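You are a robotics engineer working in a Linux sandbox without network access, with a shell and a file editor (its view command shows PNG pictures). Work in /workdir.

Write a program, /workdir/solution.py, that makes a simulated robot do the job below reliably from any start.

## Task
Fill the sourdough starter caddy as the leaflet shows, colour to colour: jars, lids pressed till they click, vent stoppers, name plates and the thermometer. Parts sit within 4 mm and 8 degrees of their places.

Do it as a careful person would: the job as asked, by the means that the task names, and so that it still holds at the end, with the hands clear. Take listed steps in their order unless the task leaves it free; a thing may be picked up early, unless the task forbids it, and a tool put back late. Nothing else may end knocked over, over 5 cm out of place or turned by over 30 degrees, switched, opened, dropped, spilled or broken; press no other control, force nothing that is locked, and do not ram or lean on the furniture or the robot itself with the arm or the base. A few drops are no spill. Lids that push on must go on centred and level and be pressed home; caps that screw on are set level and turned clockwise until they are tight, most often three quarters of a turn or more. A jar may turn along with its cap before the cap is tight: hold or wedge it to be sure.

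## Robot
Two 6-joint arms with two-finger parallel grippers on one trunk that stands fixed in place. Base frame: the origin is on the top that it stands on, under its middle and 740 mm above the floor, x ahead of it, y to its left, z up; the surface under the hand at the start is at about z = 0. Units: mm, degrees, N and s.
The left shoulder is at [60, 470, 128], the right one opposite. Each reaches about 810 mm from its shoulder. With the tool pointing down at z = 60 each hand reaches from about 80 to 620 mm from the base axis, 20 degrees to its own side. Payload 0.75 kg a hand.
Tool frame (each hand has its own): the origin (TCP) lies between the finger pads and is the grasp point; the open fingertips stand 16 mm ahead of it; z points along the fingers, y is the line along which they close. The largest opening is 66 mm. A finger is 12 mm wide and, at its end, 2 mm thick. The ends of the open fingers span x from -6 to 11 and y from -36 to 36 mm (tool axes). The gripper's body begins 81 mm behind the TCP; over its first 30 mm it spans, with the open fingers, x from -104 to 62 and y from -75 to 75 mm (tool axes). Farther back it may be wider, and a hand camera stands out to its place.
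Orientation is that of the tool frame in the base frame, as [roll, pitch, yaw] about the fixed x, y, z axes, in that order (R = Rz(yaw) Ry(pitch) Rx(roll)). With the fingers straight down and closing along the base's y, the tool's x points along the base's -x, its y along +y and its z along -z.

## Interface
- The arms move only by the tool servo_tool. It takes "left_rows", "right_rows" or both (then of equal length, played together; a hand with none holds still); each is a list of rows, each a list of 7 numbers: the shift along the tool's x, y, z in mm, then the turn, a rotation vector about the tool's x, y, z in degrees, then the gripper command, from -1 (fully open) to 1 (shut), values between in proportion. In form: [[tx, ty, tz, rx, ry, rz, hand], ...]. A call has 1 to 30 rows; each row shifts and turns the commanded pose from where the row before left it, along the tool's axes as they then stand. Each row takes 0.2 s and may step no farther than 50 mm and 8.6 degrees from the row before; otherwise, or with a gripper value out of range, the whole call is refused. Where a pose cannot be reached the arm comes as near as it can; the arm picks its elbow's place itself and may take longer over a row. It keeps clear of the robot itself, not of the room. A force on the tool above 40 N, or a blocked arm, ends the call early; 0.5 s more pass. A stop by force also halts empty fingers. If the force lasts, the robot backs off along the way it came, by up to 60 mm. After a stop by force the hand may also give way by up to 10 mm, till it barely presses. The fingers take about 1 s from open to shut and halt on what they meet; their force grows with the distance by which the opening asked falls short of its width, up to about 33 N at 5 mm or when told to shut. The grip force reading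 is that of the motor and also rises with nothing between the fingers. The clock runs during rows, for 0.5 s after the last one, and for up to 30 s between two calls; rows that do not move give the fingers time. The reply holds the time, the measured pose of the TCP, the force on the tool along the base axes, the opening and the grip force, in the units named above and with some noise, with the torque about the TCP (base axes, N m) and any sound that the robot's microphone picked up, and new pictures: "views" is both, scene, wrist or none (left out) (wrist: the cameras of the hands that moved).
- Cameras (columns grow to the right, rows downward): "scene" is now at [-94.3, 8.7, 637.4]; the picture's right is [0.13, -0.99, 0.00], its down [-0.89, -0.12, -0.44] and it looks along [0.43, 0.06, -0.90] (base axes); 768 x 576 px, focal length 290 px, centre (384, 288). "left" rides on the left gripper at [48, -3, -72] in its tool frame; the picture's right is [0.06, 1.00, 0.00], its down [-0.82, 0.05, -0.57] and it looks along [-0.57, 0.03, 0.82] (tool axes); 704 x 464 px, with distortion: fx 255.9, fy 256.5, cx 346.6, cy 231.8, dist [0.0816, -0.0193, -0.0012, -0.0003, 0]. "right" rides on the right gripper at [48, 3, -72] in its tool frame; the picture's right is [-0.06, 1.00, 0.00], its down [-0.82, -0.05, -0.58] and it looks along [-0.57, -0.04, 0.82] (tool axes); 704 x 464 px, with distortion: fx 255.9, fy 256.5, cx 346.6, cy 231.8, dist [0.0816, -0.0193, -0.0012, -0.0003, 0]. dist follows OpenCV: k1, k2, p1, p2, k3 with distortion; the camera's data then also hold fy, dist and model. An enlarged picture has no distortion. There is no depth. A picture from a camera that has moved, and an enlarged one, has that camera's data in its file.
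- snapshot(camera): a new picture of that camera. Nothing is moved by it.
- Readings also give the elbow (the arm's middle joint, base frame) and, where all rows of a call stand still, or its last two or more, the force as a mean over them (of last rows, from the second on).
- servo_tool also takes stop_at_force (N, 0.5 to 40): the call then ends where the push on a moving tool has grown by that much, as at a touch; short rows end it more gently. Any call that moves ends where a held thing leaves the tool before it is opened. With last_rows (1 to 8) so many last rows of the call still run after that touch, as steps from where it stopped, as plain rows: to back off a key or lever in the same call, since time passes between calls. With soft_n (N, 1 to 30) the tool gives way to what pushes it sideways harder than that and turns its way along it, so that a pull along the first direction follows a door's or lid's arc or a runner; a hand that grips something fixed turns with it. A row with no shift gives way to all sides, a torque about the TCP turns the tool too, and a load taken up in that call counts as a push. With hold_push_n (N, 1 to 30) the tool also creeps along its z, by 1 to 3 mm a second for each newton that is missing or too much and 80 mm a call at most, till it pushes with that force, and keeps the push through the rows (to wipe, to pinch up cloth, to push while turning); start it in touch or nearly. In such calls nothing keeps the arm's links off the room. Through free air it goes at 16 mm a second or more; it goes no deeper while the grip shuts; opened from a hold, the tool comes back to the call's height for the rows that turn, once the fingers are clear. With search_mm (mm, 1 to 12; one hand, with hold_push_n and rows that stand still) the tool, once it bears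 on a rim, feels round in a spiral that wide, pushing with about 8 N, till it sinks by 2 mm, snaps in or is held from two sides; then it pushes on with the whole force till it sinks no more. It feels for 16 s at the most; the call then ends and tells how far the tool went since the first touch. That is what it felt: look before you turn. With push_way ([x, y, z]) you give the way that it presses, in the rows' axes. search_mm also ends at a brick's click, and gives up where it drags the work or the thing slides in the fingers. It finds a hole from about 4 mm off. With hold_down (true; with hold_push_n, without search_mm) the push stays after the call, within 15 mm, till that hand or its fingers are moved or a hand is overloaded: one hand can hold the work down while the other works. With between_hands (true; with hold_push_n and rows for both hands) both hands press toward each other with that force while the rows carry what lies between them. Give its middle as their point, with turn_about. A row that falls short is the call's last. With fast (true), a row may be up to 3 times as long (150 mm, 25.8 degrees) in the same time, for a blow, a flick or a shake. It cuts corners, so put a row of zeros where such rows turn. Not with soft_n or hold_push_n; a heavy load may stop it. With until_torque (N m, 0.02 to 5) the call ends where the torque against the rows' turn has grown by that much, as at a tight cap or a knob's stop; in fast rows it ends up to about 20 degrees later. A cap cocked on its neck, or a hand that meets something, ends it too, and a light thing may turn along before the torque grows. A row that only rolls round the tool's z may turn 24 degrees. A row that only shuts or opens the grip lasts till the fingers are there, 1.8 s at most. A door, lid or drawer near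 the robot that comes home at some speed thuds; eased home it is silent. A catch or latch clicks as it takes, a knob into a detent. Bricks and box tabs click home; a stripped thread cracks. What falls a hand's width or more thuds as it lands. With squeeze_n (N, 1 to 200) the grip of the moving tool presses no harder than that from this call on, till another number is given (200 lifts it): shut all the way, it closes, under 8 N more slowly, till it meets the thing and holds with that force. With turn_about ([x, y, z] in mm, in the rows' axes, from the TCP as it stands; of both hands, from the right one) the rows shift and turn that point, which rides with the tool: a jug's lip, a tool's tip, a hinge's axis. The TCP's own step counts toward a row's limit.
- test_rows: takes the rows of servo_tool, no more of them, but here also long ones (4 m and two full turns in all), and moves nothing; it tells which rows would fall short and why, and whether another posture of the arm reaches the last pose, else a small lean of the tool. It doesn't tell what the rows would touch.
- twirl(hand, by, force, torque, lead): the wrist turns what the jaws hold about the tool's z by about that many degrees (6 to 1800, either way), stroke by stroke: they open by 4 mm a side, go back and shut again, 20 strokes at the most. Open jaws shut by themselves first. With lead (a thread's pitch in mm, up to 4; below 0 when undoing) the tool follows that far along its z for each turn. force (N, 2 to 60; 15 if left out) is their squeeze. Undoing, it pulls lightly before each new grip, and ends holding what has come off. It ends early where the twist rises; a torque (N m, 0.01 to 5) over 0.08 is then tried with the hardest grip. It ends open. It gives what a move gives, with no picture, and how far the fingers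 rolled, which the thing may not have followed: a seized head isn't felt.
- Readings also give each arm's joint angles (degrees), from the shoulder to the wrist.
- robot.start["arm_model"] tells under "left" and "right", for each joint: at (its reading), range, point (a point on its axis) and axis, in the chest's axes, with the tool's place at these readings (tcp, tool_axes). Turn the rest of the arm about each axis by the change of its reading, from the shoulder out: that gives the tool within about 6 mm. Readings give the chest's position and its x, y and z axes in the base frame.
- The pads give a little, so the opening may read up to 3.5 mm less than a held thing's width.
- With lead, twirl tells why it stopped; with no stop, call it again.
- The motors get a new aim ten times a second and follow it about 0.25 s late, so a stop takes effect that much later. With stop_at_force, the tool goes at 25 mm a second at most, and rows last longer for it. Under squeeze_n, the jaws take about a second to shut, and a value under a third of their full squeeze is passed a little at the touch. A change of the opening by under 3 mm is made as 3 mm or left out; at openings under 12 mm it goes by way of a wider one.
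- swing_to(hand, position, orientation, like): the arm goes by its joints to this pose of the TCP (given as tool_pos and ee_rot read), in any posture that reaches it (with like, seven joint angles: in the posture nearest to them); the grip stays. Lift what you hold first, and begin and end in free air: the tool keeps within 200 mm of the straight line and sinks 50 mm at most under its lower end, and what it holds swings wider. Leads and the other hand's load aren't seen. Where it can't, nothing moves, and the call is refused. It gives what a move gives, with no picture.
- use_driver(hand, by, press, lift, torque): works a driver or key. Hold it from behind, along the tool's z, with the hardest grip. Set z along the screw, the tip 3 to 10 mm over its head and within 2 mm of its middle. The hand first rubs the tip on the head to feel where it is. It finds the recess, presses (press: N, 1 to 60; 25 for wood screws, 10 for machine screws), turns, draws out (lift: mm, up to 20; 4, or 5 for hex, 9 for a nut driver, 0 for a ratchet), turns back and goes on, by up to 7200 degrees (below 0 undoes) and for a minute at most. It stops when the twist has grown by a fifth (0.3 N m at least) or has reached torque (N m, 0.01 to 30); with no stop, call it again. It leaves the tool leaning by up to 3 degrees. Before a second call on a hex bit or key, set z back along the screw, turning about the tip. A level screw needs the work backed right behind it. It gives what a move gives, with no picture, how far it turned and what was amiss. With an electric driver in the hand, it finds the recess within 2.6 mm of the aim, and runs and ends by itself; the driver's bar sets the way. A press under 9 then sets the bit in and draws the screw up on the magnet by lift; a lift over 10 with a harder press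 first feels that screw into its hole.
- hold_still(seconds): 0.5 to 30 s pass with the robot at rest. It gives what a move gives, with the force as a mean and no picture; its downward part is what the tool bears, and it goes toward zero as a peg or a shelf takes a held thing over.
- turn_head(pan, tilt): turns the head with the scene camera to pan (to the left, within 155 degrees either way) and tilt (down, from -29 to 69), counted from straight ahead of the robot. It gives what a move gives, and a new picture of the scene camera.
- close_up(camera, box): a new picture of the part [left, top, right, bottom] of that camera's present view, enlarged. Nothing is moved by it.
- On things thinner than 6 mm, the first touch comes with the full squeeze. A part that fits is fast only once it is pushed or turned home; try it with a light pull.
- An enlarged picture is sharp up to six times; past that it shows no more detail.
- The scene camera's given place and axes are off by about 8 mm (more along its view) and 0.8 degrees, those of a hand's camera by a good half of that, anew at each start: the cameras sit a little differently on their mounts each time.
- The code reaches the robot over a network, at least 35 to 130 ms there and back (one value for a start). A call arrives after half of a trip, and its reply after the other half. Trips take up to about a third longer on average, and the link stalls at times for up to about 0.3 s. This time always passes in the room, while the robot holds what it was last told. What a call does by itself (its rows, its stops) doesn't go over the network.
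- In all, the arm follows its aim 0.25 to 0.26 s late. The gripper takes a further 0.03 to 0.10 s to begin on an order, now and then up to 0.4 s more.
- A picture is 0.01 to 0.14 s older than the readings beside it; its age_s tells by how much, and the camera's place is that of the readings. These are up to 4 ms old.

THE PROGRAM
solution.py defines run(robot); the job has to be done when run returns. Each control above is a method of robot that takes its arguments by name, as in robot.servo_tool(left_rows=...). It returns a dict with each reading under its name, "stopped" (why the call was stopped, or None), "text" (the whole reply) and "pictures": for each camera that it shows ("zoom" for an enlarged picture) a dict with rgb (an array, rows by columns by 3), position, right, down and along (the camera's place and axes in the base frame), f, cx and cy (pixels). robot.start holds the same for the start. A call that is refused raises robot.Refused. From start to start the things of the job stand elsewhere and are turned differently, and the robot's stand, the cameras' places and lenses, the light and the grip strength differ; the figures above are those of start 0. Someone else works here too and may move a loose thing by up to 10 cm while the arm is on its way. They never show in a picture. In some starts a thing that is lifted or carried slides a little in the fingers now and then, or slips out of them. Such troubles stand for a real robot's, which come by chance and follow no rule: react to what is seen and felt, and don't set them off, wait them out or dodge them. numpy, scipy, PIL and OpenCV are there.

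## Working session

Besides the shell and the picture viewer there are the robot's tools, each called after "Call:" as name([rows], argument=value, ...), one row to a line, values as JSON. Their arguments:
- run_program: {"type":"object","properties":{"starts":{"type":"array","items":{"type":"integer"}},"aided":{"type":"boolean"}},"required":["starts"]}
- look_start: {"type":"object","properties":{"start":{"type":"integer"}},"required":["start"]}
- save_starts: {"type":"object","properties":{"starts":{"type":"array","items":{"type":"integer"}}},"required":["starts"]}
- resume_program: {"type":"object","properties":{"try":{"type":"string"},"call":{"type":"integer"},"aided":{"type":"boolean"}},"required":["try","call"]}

Start 0 reads:
clock: 0.0
left_tool_pos: [309.5, 282.4, 298.7]
left_ee_rot: [179.6, -0.4, -180.0]
left_contact_force: [-0.2, -0.3, -0.7]
left_torque: [-0.02, -0.02, -0.01]
left_width: 66.0
left_finger_force: 0.0
left_joint angles: [37.0, -7.2, 0.0, 84.6, -0.1, 103.2, 36.9]
left_elbow: [77.0, 456.8, 433.1]
right_tool_pos: [351.9, -41.3, 218.3]
right_ee_rot: [-179.4, -0.4, -180.0]
right_contact_force: [-0.5, -1.7, 0.1]
right_torque: [0.09, -0.06, 0.02]
right_width: 66.0
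right_finger_force: 0.1
right_joint angles: [55.8, 39.7, 0.0, 31.3, 0.0, 109.7, 55.7]
right_elbow: [193.8, -273.9, 321.1]
chest position: [0.1, -0.1, 128.0]
chest axes: [[1.0, -0.0002, 0.0], [0.0002, 1.0, 0.0], [0.0, 0.0, 1.0]]
head pan, tilt: [7.6, 64.2]
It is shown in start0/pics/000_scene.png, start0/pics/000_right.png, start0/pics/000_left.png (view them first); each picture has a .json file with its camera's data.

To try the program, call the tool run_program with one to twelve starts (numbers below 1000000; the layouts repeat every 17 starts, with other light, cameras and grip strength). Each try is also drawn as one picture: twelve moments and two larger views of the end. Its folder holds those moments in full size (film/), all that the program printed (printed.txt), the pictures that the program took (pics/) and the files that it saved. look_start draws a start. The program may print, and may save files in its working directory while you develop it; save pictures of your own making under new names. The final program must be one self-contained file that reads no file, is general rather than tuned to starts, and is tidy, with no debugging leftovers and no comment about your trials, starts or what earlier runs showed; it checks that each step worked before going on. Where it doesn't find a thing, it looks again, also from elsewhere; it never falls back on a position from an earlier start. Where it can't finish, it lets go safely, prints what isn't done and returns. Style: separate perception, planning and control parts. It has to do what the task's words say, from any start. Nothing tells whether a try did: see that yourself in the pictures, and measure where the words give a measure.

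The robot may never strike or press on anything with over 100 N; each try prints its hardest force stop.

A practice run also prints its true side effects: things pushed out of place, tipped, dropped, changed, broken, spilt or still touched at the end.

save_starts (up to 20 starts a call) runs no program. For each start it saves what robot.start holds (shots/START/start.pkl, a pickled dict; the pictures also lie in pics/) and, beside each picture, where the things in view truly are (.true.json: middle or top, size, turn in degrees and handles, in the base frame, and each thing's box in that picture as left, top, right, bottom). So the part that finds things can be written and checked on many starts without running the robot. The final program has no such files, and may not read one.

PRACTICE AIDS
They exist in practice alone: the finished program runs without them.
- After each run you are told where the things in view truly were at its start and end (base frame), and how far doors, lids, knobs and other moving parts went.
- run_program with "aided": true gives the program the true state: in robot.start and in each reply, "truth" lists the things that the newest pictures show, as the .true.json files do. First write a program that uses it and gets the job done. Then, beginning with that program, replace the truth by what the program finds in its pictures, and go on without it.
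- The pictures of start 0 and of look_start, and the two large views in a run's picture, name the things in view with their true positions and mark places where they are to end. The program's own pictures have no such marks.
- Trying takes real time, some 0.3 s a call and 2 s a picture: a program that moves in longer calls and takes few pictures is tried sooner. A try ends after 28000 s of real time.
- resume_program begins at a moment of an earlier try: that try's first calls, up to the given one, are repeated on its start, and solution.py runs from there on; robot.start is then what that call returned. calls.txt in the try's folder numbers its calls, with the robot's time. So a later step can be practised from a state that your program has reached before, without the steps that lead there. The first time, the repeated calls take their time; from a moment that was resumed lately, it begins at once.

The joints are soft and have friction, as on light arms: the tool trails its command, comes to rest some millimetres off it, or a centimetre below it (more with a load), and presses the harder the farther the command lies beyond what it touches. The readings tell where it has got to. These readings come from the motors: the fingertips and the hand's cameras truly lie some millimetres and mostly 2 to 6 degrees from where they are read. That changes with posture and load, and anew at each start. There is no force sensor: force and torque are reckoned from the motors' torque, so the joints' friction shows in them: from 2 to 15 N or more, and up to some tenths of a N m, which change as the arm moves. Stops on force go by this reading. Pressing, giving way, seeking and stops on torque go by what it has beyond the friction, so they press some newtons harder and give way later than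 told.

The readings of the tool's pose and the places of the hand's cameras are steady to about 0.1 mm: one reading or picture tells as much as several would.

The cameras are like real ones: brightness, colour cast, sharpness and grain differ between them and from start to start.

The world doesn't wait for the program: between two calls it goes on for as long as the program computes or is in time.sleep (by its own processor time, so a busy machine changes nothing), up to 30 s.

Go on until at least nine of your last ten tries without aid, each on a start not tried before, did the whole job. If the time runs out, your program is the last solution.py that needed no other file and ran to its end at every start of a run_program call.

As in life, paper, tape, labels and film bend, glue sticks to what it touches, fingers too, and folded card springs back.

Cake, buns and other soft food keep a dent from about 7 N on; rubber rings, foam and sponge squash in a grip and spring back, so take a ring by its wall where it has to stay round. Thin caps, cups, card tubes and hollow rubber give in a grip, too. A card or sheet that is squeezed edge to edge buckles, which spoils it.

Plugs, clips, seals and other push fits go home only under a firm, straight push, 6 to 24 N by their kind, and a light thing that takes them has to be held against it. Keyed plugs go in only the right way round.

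```bash
cd /workdir && ls -laR . | head -50 && cat start0/pics/*.json && nproc && free -g && python3 -V
```

```text
.:
total 16
drwxr-xr-x  4 agent agent 4096 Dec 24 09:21 .
drwxr-xr-x 22 root  root  4096 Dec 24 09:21 ..
drwxr-xr-x  2 agent agent 4096 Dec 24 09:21 pics
drwxr-xr-x  3 agent agent 4096 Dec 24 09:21 start0

./pics:
total 8
drwxr-xr-x 2 agent agent 4096 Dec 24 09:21 .
drwxr-xr-x 4 agent agent 4096 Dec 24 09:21 ..

./start0:
total 12
drwxr-xr-x 3 agent agent 4096 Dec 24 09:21 .
drwxr-xr-x 4 agent agent 4096 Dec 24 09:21 ..
drwxr-xr-x 2 agent agent 4096 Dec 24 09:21 pics

./start0/pics:
total 1492
drwxr-xr-x 2 agent agent   4096 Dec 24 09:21 .
drwxr-xr-x 3 agent agent   4096 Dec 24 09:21 ..
-rw-r--r-- 1 agent agent    274 Jan  1  1970 000_left.json
-rw-r--r-- 1 agent agent 498767 Jan  1  1970 000_left.png
-rw-r--r-- 1 agent agent    277 Jan  1  1970 000_right.json
-rw-r--r-- 1 agent agent 454470 Jan  1  1970 000_right.png
-rw-r--r-- 1 agent agent    192 Jan  1  1970 000_scene.json
-rw-r--r-- 1 agent agent 549383 Jan  1  1970 000_scene.png
{"position": [263.1, 278.7, 370.8], "right": [-0.0601, 0.9982, 0.0079], "down": [0.8221, 0.045, 0.5677], "along": [0.5662, 0.0406, -0.8232], "f": 255.9, "cx": 346.6, "cy": 231.8, "fy": 256.5, "dist": [0.0816, -0.0193, -0.0012, -0.0003, 0], "model": "radial", "age_s": 0.095}{"position": [304.8, -39.0, 290.6], "right": [0.0597, 0.9981, -0.0115], "down": [0.8214, -0.0427, 0.5688], "along": [0.5673, -0.0434, -0.8224], "f": 255.9, "cx": 346.6, "cy": 231.8, "fy": 256.5, "dist": [0.0816, -0.0193, -0.0012, -0.0003, 0], "model": "radial", "age_s": 0.117}{"position": [-94.3, 8.7, 637.4], "right": [0.1313, -0.9913, 0.0], "down": [-0.8923, -0.1181, -0.4357], "along": [0.432, 0.0572, -0.9001], "f": 289.7, "cx": 384.0, "cy": 288.0, "age_s":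 0.086}2
               total        used        free      shared  buff/cache   available
Mem:               3           0           3           0           0           3
Swap:              0           0           0
Python 3.13.15
```

View /workdir/start0/pics/000_scene.png

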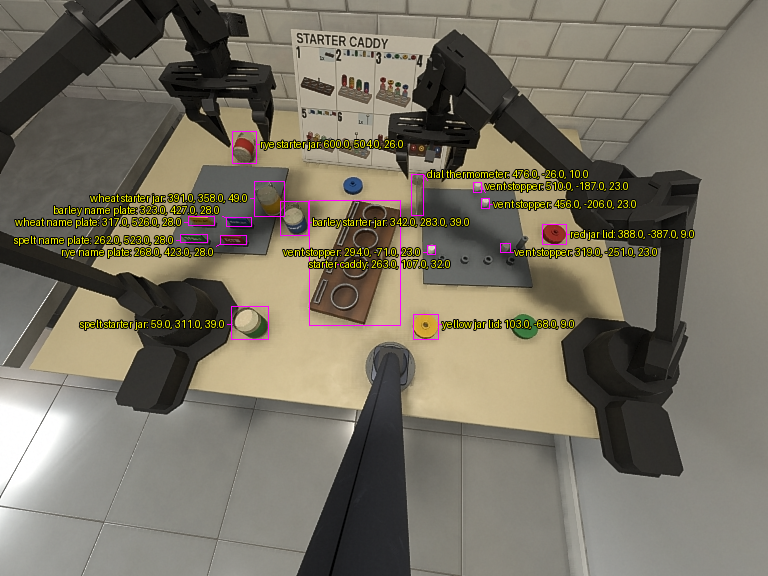

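View /workdir/start0/pics/000_right.png

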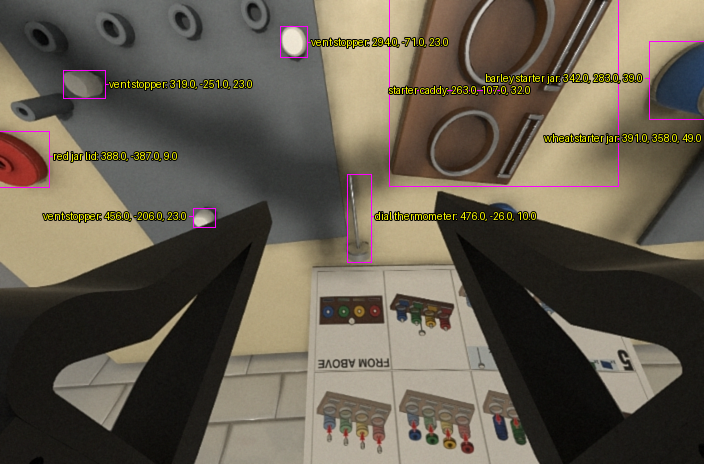

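View /workdir/start0/pics/000_left.png

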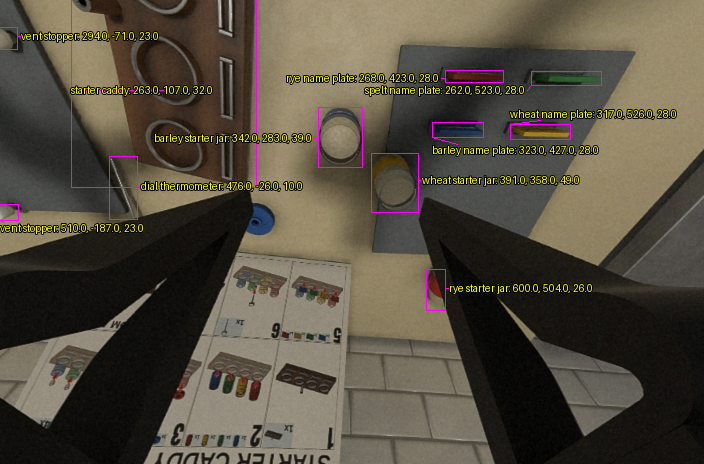

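Call:
save_starts(starts=[0,1,2,3,4,5,6,7,8,9,10,11,12,13,14,15,16,17,18,19])

```text
shots/0: start.pkl, pics/000_scene.true.json, pics/000_right.true.json, pics/000_left.true.json
shots/1: start.pkl, pics/000_scene.true.json, pics/000_right.true.json, pics/000_left.true.json
shots/2: start.pkl, pics/000_scene.true.json, pics/000_right.true.json, pics/000_left.true.json
shots/3: start.pkl, pics/000_scene.true.json, pics/000_right.true.json, pics/000_left.true.json
shots/4: start.pkl, pics/000_scene.true.json, pics/000_right.true.json, pics/000_left.true.json
shots/5: start.pkl, pics/000_scene.true.json, pics/000_right.true.json, pics/000_left.true.json
shots/6: start.pkl, pics/000_scene.true.json, pics/000_right.true.json, pics/000_left.true.json
shots/7: start.pkl, pics/000_scene.true.json, pics/000_right.true.json, pics/000_left.true.json
shots/8: start.pkl, pics/000_scene.true.json, pics/000_right.true.json, pics/000_left.true.json
shots/9: start.pkl, pics/000_scene.true.json, pics/000_right.true.json, pics/000_left.true.json
shots/10: start.pkl, pics/000_scene.true.json, pics/000_right.true.json, pics/000_left.true.json
shots/11: start.pkl, pics/000_scene.true.json, pics/000_right.true.json, pics/000_left.true.json
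shots/12: start.pkl, pics/000_scene.true.json, pics/000_right.true.json, pics/000_left.true.json
shots/13: start.pkl, pics/000_scene.true.json, pics/000_right.true.json, pics/000_left.true.json
shots/14: start.pkl, pics/000_scene.true.json, pics/000_right.true.json, pics/000_left.true.json
shots/15: start.pkl, pics/000_scene.true.json, pics/000_right.true.json, pics/000_left.true.json
shots/16: start.pkl, pics/000_scene.true.json, pics/000_right.true.json, pics/000_left.true.json
shots/17: start.pkl, pics/000_scene.true.json, pics/000_right.true.json, pics/000_left.true.json
shots/18: start.pkl, pics/000_scene.true.json, pics/000_right.true.json, pics/000_left.true.json
shots/19: start.pkl, pics/000_scene.true.json, pics/000_right.true.json, pics/000_left.true.json
```

```bash
cd /workdir && ls -la shots/0 shots/0/pics && cat shots/0/pics/000_scene.true.json && python3 -c "
import pickle
d=pickle.load(open('shots/0/start.pkl','rb'))
for k,v in d.items():
    if k=='pictures':
        for c,p in v.items():
            print(c,{a:(b if a!='rgb' else b.shape) for a,b in p.items()})
    else: print(k,v)
"; pip list 2>/dev/null
```

```text
shots/0:
total 3228
drwxr-xr-x  3 agent agent    4096 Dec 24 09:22 .
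drwxr-xr-x 22 agent agent    4096 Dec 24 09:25 ..
drwxr-xr-x  2 agent agent    4096 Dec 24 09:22 pics
-rw-r--r--  1 agent agent 3291948 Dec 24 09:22 start.pkl

shots/0/pics:
total 1520
drwxr-xr-x 2 agent agent   4096 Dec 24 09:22 .
drwxr-xr-x 3 agent agent   4096 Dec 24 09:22 ..
-rw-r--r-- 1 agent agent    274 Jan  1  1970 000_left.json
-rw-r--r-- 1 agent agent 509097 Jan  1  1970 000_left.png
-rw-r--r-- 1 agent agent   2596 Jan  1  1970 000_left.true.json
-rw-r--r-- 1 agent agent    277 Jan  1  1970 000_right.json
-rw-r--r-- 1 agent agent 461756 Jan  1  1970 000_right.png
-rw-r--r-- 1 agent agent   2511 Jan  1  1970 000_right.true.json
-rw-r--r-- 1 agent agent    192 Jan  1  1970 000_scene.json
-rw-r--r-- 1 agent agent 548005 Jan  1  1970 000_scene.png
-rw-r--r-- 1 agent agent   2750 Jan  1  1970 000_scene.true.json
{"time_s": 0.0, "things": [{"name": "starter caddy", "centre": [263.0, 107.0, 32.0], "size": [326.0, 134.0, 64.0], "yaw": 171.0, "tilt": 0, "foot_top_z": [0.0, 64.0], "box": [309, 200, 400, 325]}, {"name": "rye starter jar", "centre": [600.0, 504.0, 26.0], "size": [52.0, 52.0, 78.0], "yaw": 94.0, "tilt": 90, "foot_top_z": [-11.0, 62.0], "box": [232, 131, 256, 163]}, {"name": "vent stopper", "centre": [294.0, -71.0, 23.0], "size": [18.0, 18.0, 26.0], "yaw": -34.0, "tilt": 0, "foot_top_z": [10.0, 36.0], "box": [427, 245, 435, 254]}, {"name": "rye name plate", "centre": [268.0, 423.0, 28.0], "size": [52.0, 5.0, 36.0], "yaw": -87.0, "tilt": 0, "foot_top_z": [10.0, 46.0], "box": [220, 235, 246, 244]}, {"name": "wheat starter jar", "centre": [391.0, 358.0, 49.0], "size": [52.0, 52.0, 78.0], "yaw": 179.0, "tilt": 0, "foot_top_z": [10.0, 88.0], "box": [254, 181, 284, 216]}, {"name": "vent stopper", "centre": [510.0, -187.0, 23.0], "size": [18.0, 18.0, 26.0], "yaw":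 43.0, "tilt": 0, "foot_top_z": [10.0, 36.0], "box": [473, 182, 481, 192]}, {"name": "wheat name plate", "centre": [317.0, 526.0, 28.0], "size": [52.0, 5.0, 36.0], "yaw": -87.0, "tilt": 0, "foot_top_z": [10.0, 46.0], "box": [188, 216, 214, 225]}, {"name": "spelt starter jar", "centre": [59.0, 311.0, 39.0], "size": [52.0, 52.0, 78.0], "yaw": 176.0, "tilt": 0, "foot_top_z": [0.0, 78.0], "box": [231, 306, 268, 339]}, {"name": "vent stopper", "centre": [456.0, -206.0, 23.0], "size": [18.0, 18.0, 26.0], "yaw": -24.0, "tilt": 0, "foot_top_z": [10.0, 36.0], "box": [481, 198, 489, 208]}, {"name": "spelt name plate", "centre": [262.0, 523.0, 28.0], "size": [52.0, 5.0, 36.0], "yaw": -87.0, "tilt": 0, "foot_top_z": [10.0, 46.0], "box": [180, 234, 207, 242]}, {"name": "barley starter jar", "centre": [342.0, 283.0, 39.0], "size": [52.0, 52.0, 78.0], "yaw": -76.0, "tilt": 0, "foot_top_z": [0.0, 78.0], "box": [280, 201, 308, 235]}, {"name": "vent stopper", "centre": [319.0, -251.0, 23.0], "size": [18.0, 18.0, 26.0], "yaw": -108.0, "tilt": 0, "foot_top_z": [10.0, 36.0], "box": [500, 243, 510, 252]}, {"name": "barley name plate", "centre": [323.0, 427.0, 28.0], "size": [52.0, 5.0, 36.0], "yaw": -87.0, "tilt": 0, "foot_top_z": [10.0, 46.0], "box": [226, 217, 251, 226]}, {"name": "dial thermometer", "centre": [476.0, -26.0, 10.0], "size": [34.0, 34.0, 118.0], "yaw": 94.0, "tilt": 82, "foot_top_z": [-15.0, 35.0], "box": [411, 174, 423, 215]}, {"name": "red jar lid", "centre": [388.0, -387.0, 9.0], "size": [55.0, 55.0, 18.0], "yaw": 0.0, "tilt": 0, "foot_top_z": [0.0, 18.0], "box": [542, 224, 566, 244]}, {"name": "yellow jar lid", "centre": [103.0, -68.0, 9.0], "size": [55.0, 55.0, 18.0], "yaw": 124.0, "tilt": 0, "foot_top_z": [0.0, 18.0], "box": [413, 314, 438, 339]}]}stopped None
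text clock: 0.0
left_tool_pos: [309.5, 282.4, 298.7]
left_ee_rot: [179.6, -0.4, -180.0]
left_contact_force: [-0.2, -0.3, -0.7]
left_torque: [-0.02, -0.02, -0.01]
left_width: 66.0
left_finger_force: 0.0
left_joint angles: [37.0, -7.2, 0.0, 84.6, -0.1, 103.2, 36.9]
left_elbow: [77.0, 456.8, 433.1]
right_tool_pos: [351.9, -41.3, 218.3]
right_ee_rot: [-179.4, -0.4, -180.0]
right_contact_force: [-0.5, -1.7, 0.1]
right_torque: [0.09, -0.06, 0.02]
right_width: 66.0
right_finger_force: 0.1
right_joint angles: [55.8, 39.7, 0.0, 31.3, 0.0, 109.7, 55.7]
right_elbow: [193.8, -273.9, 321.1]
chest position: [0.1, -0.1, 128.0]
chest axes: [[1.0, -0.0002, 0.0], [0.0002, 1.0, 0.0], [0.0, 0.0, 1.0]]
head pan, tilt: [7.6, 64.2]
clock 0.0
left_tool_pos [309.5, 282.4, 298.7]
left_ee_rot [179.6, -0.4, -180.0]
left_contact_force [-0.2, -0.3, -0.7]
left_torque [-0.02, -0.02, -0.01]
left_width 66.0
left_finger_force 0.0
left_joint angles [37.0, -7.2, 0.0, 84.6, -0.1, 103.2, 36.9]
left_elbow [77.0, 456.8, 433.1]
right_tool_pos [351.9, -41.3, 218.3]
right_ee_rot [-179.4, -0.4, -180.0]
right_contact_force [-0.5, -1.7, 0.1]
right_torque [0.09, -0.06, 0.02]
right_width 66.0
right_finger_force 0.1
right_joint angles [55.8, 39.7, 0.0, 31.3, 0.0, 109.7, 55.7]
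right_elbow [193.8, -273.9, 321.1]
chest position [0.1, -0.1, 128.0]
chest axes [[1.0, -0.0002, 0.0], [0.0002, 1.0, 0.0], [0.0, 0.0, 1.0]]
head pan, tilt [7.6, 64.2]
scene {'position': array([-94.3,   8.7, 637.4]), 'right': array([ 0.1313, -0.9913,  0.    ]), 'down': array([-0.8923, -0.1181, -0.4357]), 'along': array([ 0.432 ,  0.0572, -0.9001]), 'f': 289.7, 'cx': 384.0, 'cy': 288.0, 'age_s': 0.086, 'rgb': (576, 768, 3)}
right {'position': array([304.8, -39. , 290.6]), 'right': array([ 0.0597,  0.9981, -0.0115]), 'down': array([ 0.8214, -0.0427,  0.5688]), 'along': array([ 0.5673, -0.0434, -0.8224]), 'f': 255.9, 'cx': 346.6, 'cy': 231.8, 'fy': 256.5, 'dist': array([ 0.0816, -0.0193, -0.0012, -0.0003,  0.    ]), 'model': 'radial', 'age_s': 0.117, 'rgb': (464, 704, 3)}
left {'position': array([263.1, 278.7, 370.8]), 'right': array([-0.0601,  0.9982,  0.0079]), 'down': array([0.8221, 0.045 , 0.5677]), 'along': array([ 0.5662,  0.0406, -0.8232]), 'f': 255.9, 'cx': 346.6, 'cy': 231.8, 'fy': 256.5, 'dist': array([ 0.0816, -0.0193, -0.0012, -0.0003,  0.    ]), 'model': 'radial', 'age_s': 0.095, 'rgb': (464, 704, 3)}
arm_model {'left': {'at': [37.01, -7.21, 0.0, 84.64, -0.06, 103.19, 36.94], 'range': [[-175.0, 175.0], [-104.0, 70.0], [0.0, 0.0], [2.0, 178.0], [-175.0, 175.0], [-105.0, 126.0], [-175.0, 175.0]], 'point': [[60.0, 470.0, -48.0], [60.0, 470.0, 0.0], [60.0, 470.0, 0.0], [77.1, 457.1, 305.1], [233.0, 339.6, 348.7], [310.9, 280.9, 370.4], [310.1, 281.6, 265.7]], 'axis': [[0.0, 0.0, -1.0], [0.6019, 0.7986, 0.0], [0.0, 0.0, 0.0], [0.6019, 0.7986, 0.0], [-0.7794, 0.5875, -0.2176], [0.6017, 0.7987, 0.001], [0.0081, -0.0073, 0.9999]], 'slides': [False, False, False, False, False, False, False], 'tcp': [309.4, 282.3, 170.7], 'tool_axes': [[-1.0, 0.0001, 0.0073], [0.0002, 1.0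, 0.0073], [-0.0073, 0.0073, -0.9999]]}, 'right': {'at': [55.76, 39.75, 0.0, 31.27, 0.0, 109.74, 55.73], 'range': [[-175.0, 175.0], [-104.0, 70.0], [0.0, 0.0], [2.0, 178.0], [-175.0, 175.0], [-105.0, 126.0], [-175.0, 175.0]], 'point': [[60.0, -470.0, -48.0], [60.0, -470.0, 0.0], [60.0, -470.0, 0.0], [193.7, -273.6, 192.6], [300.1, -117.2, 257.7], [353.3, -39.1, 290.2], [352.6, -40.2, 185.4]], 'axis': [[0.0, 0.0, 1.0], [-0.8266, 0.5627, 0.0], [0.0, 0.0, 0.0], [-0.8266, 0.5627, 0.0], [0.5321, 0.7817, 0.3252], [-0.8266, 0.5627, 0.0], [-0.0074, -0.011, -0.9999]], 'slides': [False, False, False, False, False, False, False], 'tcp': [351.9, -41.3, 90.5], 'tool_axes': [[-1.0, 0.0005, 0.0066], [0.0004, 0.9999, -0.011], [-0.0066, -0.011, -0.9999]]}}
```

```bash
cd /workdir && python3 -c "
import cv2, scipy, numpy; print(cv2.__version__, scipy.__version__, numpy.__version__)
import json
for s in range(20):
    T={}
    for c in ['scene','left','right']:
        for t in json.load(open(f'shots/{s}/pics/000_{c}.true.json'))['things']:
            T[(t['name'],tuple(t['centre']))]=t
    print('---',s)
    for k in sorted(T): 
        t=T[k]; print('  ',t['name'],t['centre'],t['size'],t['yaw'],t['tilt'], {a:b for a,b in t.items() if a not in ('name','centre','size','yaw','tilt','foot_top_z','box')} or '')
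    if s==5: break
"; which gcc g++ cc clang; python3 -c "import torch" ; python3 -c "import sklearn"; python3 -c "import matplotlib"; python3 -c "import numba"; python3 -c "help('modules')" 2>/dev/null | tail -70
```

```text
4.12.0 1.16.1 2.3.5
--- 0
   barley name plate [323.0, 427.0, 28.0] [52.0, 5.0, 36.0] -87.0 0 
   barley starter jar [342.0, 283.0, 39.0] [52.0, 52.0, 78.0] -76.0 0 
   dial thermometer [476.0, -26.0, 10.0] [34.0, 34.0, 118.0] 94.0 82 
   red jar lid [388.0, -387.0, 9.0] [55.0, 55.0, 18.0] 0.0 0 
   rye name plate [268.0, 423.0, 28.0] [52.0, 5.0, 36.0] -87.0 0 
   rye starter jar [600.0, 504.0, 26.0] [52.0, 52.0, 78.0] 94.0 90 
   spelt name plate [262.0, 523.0, 28.0] [52.0, 5.0, 36.0] -87.0 0 
   spelt starter jar [59.0, 311.0, 39.0] [52.0, 52.0, 78.0] 176.0 0 
   starter caddy [263.0, 107.0, 32.0] [326.0, 134.0, 64.0] 171.0 0 
   vent stopper [294.0, -71.0, 23.0] [18.0, 18.0, 26.0] -34.0 0 
   vent stopper [319.0, -251.0, 23.0] [18.0, 18.0, 26.0] -108.0 0 
   vent stopper [456.0, -206.0, 23.0] [18.0, 18.0, 26.0] -24.0 0 
   vent stopper [510.0, -187.0, 23.0] [18.0, 18.0, 26.0] 43.0 0 
   wheat name plate [317.0, 526.0, 28.0] [52.0, 5.0, 36.0] -87.0 0 
   wheat starter jar [391.0, 358.0, 49.0] [52.0, 52.0, 78.0] 179.0 0 
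   yellow jar lid [103.0, -68.0, 9.0] [55.0, 55.0, 18.0] 124.0 0 
--- 1
   barley name plate [313.0, 317.0, 28.0] [52.0, 5.0, 36.0] -90.0 0 
   barley starter jar [379.0, 525.0, 44.0] [52.0, 52.0, 78.0] -67.0 13 
   dial thermometer [359.0, -258.0, 20.0] [34.0, 34.0, 118.0] 120.0 82 
   red jar lid [296.0, -515.0, 9.0] [55.0, 55.0, 18.0] 166.0 0 
   rye name plate [258.0, 317.0, 28.0] [52.0, 5.0, 36.0] -90.0 0 
   rye starter jar [117.0, 248.0, 39.0] [52.0, 52.0, 78.0] 15.0 0 
   spelt name plate [257.0, 417.0, 28.0] [52.0, 5.0, 36.0] -90.0 0 
   spelt starter jar [387.0, 395.0, 49.0] [52.0, 52.0, 78.0] 33.0 0 
   starter caddy [275.0, 15.0, 32.0] [326.0, 134.0, 64.0] 3.0 0 
   vent stopper [189.0, -337.0, 13.0] [18.0, 18.0, 26.0] 167.0 0 
   vent stopper [285.0, -92.0, 13.0] [18.0, 18.0, 26.0] 50.0 0 
   vent stopper [378.0, -386.0, 23.0] [18.0, 18.0, 26.0] -114.0 0 
   vent stopper [470.0, -63.0, 13.0] [18.0, 18.0, 26.0] 178.0 0 
   wheat name plate [312.0, 417.0, 28.0] [52.0, 5.0, 36.0] -90.0 0 
   wheat starter jar [509.0, 135.0, 39.0] [52.0, 52.0, 78.0] 36.0 0 
   yellow jar lid [345.0, -147.0, 15.0] [55.0, 55.0, 18.0] 164.0 14 
--- 2
   barley name plate [266.0, 336.0, 28.0] [52.0, 5.0, 36.0] -85.0 0 
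   barley starter jar [549.0, 484.0, 39.0] [52.0, 52.0, 78.0] 145.0 0 
   dial thermometer [197.0, -467.0, 10.0] [34.0, 34.0, 118.0] 21.0 82 
   red jar lid [497.0, -269.0, 18.0] [55.0, 55.0, 18.0] -155.0 22 
   rye name plate [212.0, 332.0, 28.0] [52.0, 5.0, 36.0] -85.0 0 
   rye starter jar [486.0, 277.0, 49.0] [52.0, 52.0, 78.0] -176.0 0 
   spelt name plate [203.0, 431.0, 28.0] [52.0, 5.0, 36.0] -85.0 0 
   spelt starter jar [397.0, 192.0, 39.0] [52.0, 52.0, 78.0] 171.0 0 
   starter caddy [310.0, 67.0, 32.0] [326.0, 134.0, 64.0] 177.0 0 
   vent stopper [188.0, -399.0, 13.0] [18.0, 18.0, 26.0] 175.0 0 
   vent stopper [223.0, -393.0, 23.0] [18.0, 18.0, 26.0] 154.0 0 
   vent stopper [353.0, -141.0, 13.0] [18.0, 18.0, 26.0] 59.0 0 
   vent stopper [404.0, -203.0, 23.0] [18.0, 18.0, 26.0] -120.0 0 
   wheat name plate [258.0, 436.0, 28.0] [52.0, 5.0, 36.0] -85.0 0 
   wheat starter jar [334.0, 457.0, 49.0] [52.0, 52.0, 78.0] -9.0 0 
   yellow jar lid [637.0, -335.0, 9.0] [55.0, 55.0, 18.0] 3.0 0 
--- 3
   barley name plate [309.0, 432.0, 28.0] [52.0, 5.0, 36.0] -98.0 0 
   barley starter jar [408.0, 459.0, 49.0] [52.0, 52.0, 78.0] 20.0 0 
   dial thermometer [229.0, -8.0, 15.0] [34.0, 34.0, 118.0] -178.0 88 
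   red jar lid [203.0, -318.0, 15.0] [55.0, 55.0, 18.0] -8.0 13 
   rye name plate [255.0, 440.0, 28.0] [52.0, 5.0, 36.0] -98.0 0 
   rye starter jar [128.0, 306.0, 39.0] [52.0, 52.0, 78.0] -145.0 0 
   spelt name plate [268.0, 539.0, 28.0] [52.0, 5.0, 36.0] -98.0 0 
   spelt starter jar [476.0, 652.0, 26.0] [52.0, 52.0, 78.0] 177.0 90 
   starter caddy [335.0, 130.0, 32.0] [326.0, 134.0, 64.0] -90.0 0 
   vent stopper [250.0, -71.0, 19.0] [18.0, 18.0, 26.0] 28.0 90 
   vent stopper [282.0, -311.0, 23.0] [18.0, 18.0, 26.0] -179.0 0 
   vent stopper [529.0, -13.0, 13.0] [18.0, 18.0, 26.0] -58.0 0 
   vent stopper [550.0, -126.0, 13.0] [18.0, 18.0, 26.0] 125.0 0 
   wheat name plate [323.0, 531.0, 28.0] [52.0, 5.0, 36.0] -98.0 0 
   wheat starter jar [553.0, 396.0, 44.0] [52.0, 52.0, 78.0] -169.0 14 
   yellow jar lid [189.0, -212.0, 17.0] [55.0, 55.0, 18.0] 117.0 18 
--- 4
   barley name plate [272.0, 250.0, 28.0] [52.0, 5.0, 36.0] -92.0 0 
   barley starter jar [155.0, -84.0, 39.0] [52.0, 52.0, 78.0] 110.0 0 
   dial thermometer [301.0, -594.0, 10.0] [34.0, 34.0, 118.0] -116.0 82 
   red jar lid [218.0, -345.0, 19.0] [55.0, 55.0, 18.0] -149.0 0 
   rye name plate [217.0, 253.0, 28.0] [52.0, 5.0, 36.0] -92.0 0 
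   rye starter jar [479.0, 348.0, 49.0] [52.0, 52.0, 78.0] -22.0 0 
   spelt name plate [221.0, 353.0, 28.0] [52.0, 5.0, 36.0] -92.0 0 
   spelt starter jar [79.0, 289.0, 39.0] [52.0, 52.0, 78.0] 69.0 0 
   starter caddy [342.0, -45.0, 32.0] [326.0, 134.0, 64.0] -92.0 0 
   vent stopper [153.0, -364.0, 13.0] [18.0, 18.0, 26.0] -99.0 0 
   vent stopper [250.0, -243.0, 9.0] [18.0, 18.0, 26.0] 140.0 90 
   vent stopper [408.0, -395.0, 23.0] [18.0, 18.0, 26.0] 6.0 0 
   vent stopper [440.0, -549.0, 13.0] [18.0, 18.0, 26.0] 35.0 0 
   wheat name plate [276.0, 350.0, 28.0] [52.0, 5.0, 36.0] -92.0 0 
   wheat starter jar [184.0, 152.0, 44.0] [52.0, 52.0, 78.0] -105.0 16 
   yellow jar lid [564.0, -341.0, 9.0] [55.0, 55.0, 18.0] 50.0 0 
--- 5
   barley name plate [336.0, 412.0, 28.0] [52.0, 5.0, 36.0] -86.0 0 
   barley starter jar [395.0, 415.0, 49.0] [52.0, 52.0, 78.0] 29.0 0 
   dial thermometer [250.0, -119.0, 25.0] [34.0, 34.0, 118.0] 115.0 88 
   red jar lid [567.0, -249.0, 9.0] [55.0, 55.0, 18.0] 165.0 0 
   rye name plate [281.0, 408.0, 28.0] [52.0, 5.0, 36.0] -86.0 0 
   rye starter jar [401.0, 587.0, 49.0] [52.0, 52.0, 78.0] -177.0 0 
   spelt name plate [274.0, 507.0, 28.0] [52.0, 5.0, 36.0] -86.0 0 
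   spelt starter jar [483.0, 264.0, 39.0] [52.0, 52.0, 78.0] -155.0 0 
   starter caddy [235.0, 135.0, 32.0] [326.0, 134.0, 64.0] 162.0 0 
   vent stopper [221.0, -362.0, 13.0] [18.0, 18.0, 26.0] 68.0 0 
   vent stopper [295.0, -222.0, 23.0] [18.0, 18.0, 26.0] 35.0 0 
   vent stopper [533.0, -176.0, 13.0] [18.0, 18.0, 26.0] -17.0 0 
   vent stopper [550.0, -5.0, 13.0] [18.0, 18.0, 26.0] 7.0 0 
   wheat name plate [329.0, 511.0, 28.0] [52.0, 5.0, 36.0] -86.0 0 
   wheat starter jar [626.0, 510.0, 39.0] [52.0, 52.0, 78.0] -36.0 0 
   yellow jar lid [370.0, -95.0, 19.0] [55.0, 55.0, 18.0] -121.0 0 
_blake2             _testclinic_limited gettext             shlex
_bz2                _testexternalinspection glfw                shutil
_codecs             _testimportmultiple glob                signal
_codecs_cn          _testinternalcapi   graphlib            site
_codecs_hk          _testlimitedcapi    grp                 smtplib
_codecs_iso2022     _testmultiphase     gzip                socket
_codecs_jp          _testsinglephase    hashlib             socketserver
_codecs_kr          _thread             heapq               sqlite3
_codecs_tw          _threading_local    hmac                sre_compile
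_collections        _tokenize           html                sre_constants
_collections_abc    _tracemalloc        http                sre_parse
_colorize           _typing             idlelib             ssl
_compat_pickle      _uuid               imaplib             stat
_compression        _warnings           importlib           statistics
_contextvars        _weakref            importlib_resources string
_csv                _weakrefset         inspect             stringprep
_ctypes             _xxtestfuzz         io                  struct
_ctypes_test        _zoneinfo           ipaddress           subprocess
_curses             abc                 itertools           symtable
_curses_panel       absl                json                sys
_datetime           antigravity         keyword             sysconfig
_dbm                argparse            linecache           syslog
_decimal            array               locale              tabnanny
_elementtree        ast                 logging             tarfile
_functools          asyncio             lzma                tempfile
_gdbm               atexit              mailbox             termios
_hashlib            base64              marshal             test
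_heapq              bdb                 math                textwrap
_imp                binascii            mimetypes           this
_interpchannels     bisect              mmap                threading
_interpqueues       builtins            modulefinder        time
_interpreters       bz2                 mujoco              timeit
_io                 cProfile            multiprocessing     tkinter
_ios_support        calendar            netrc               token
_json               cmath               ntpath              tokenize
_locale             cmd                 nturl2path          tomllib
_lsprof             code                numbers             trace
_lzma               codecs              numpy               traceback
_markupbase         codeop              opcode              tracemalloc
_md5                collections         operator            tty
_multibytecodec     colorsys            optparse            turtle
_multiprocessing    compileall          os                  turtledemo
_opcode             concurrent          pathlib             types
_opcode_metadata    configparser        pdb                 typing
_operator           contextlib          pickle              typing_extensions
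_osx_support        contextvars         pickletools         unicodedata
_pickle             copy                pkgutil             unittest
_posixshmem         copyreg             platform            urllib
_posixsubprocess    csv                 plistlib            uuid
_py_abc             ctypes              poplib              venv
_pydatetime         curses              posix               warnings
_pydecimal          cv2                 posixpath           wave
_pyio               dataclasses         pprint              weakref
_pylong             datetime            profile             webbrowser
_pyrepl             dbm                 pstats              wsgiref
_queue              decimal             pty                 xml
_random             difflib             pwd                 xmlrpc
_sha1               dis                 py_compile          xxlimited
_sha2               doctest             pyclbr              xxlimited_35
_sha3               email               pydoc               xxsubtype
_signal             encodings           pydoc_data          zipapp
_sitebuiltins       ensurepip           pyexpat             zipfile
_socket             enum                queue               zipimport
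_sqlite3            errno               quopri              zipp
_sre                etils               random              zlib
_ssl                faulthandler        re                  zoneinfo

Enter any module name to get more help.  Or, type "modules spam" to search
for modules whose name or summary contain the string "spam".
which: no gcc in (/usr/local/sbin:/usr/local/bin:/usr/sbin:/usr/bin:/sbin:/bin)
which: no g++ in (/usr/local/sbin:/usr/local/bin:/usr/sbin:/usr/bin:/sbin:/bin)
which: no cc in (/usr/local/sbin:/usr/local/bin:/usr/sbin:/usr/bin:/sbin:/bin)
which: no clang in (/usr/local/sbin:/usr/local/bin:/usr/sbin:/usr/bin:/sbin:/bin)
Traceback (most recent call last):
  File "<string>", line 1, in <module>
    import torch
ModuleNotFoundError: No module named 'torch'
Traceback (most recent call last):
  File "<string>", line 1, in <module>
    import sklearn
ModuleNotFoundError: No module named 'sklearn'
Traceback (most recent call last):
  File "<string>", line 1, in <module>
    import matplotlib
ModuleNotFoundError: No module named 'matplotlib'
Traceback (most recent call last):
  File "<string>", line 1, in <module>
    import numba
ModuleNotFoundError: No module named 'numba'
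```

```bash
cd /workdir && mkdir -p v && python3 -c "
import cv2, numpy as np
for k in range(3):
    ims=[cv2.imread(f'shots/{s}/pics/000_scene.png')[0:450,40:728] for s in range(k*6,k*6+6)]
    cv2.imwrite(f'v/sc{k}.png',np.vstack([np.hstack(ims[0:2]),np.hstack(ims[2:4]),np.hstack(ims[4:6])]))
"
```

```text
(no output)
```

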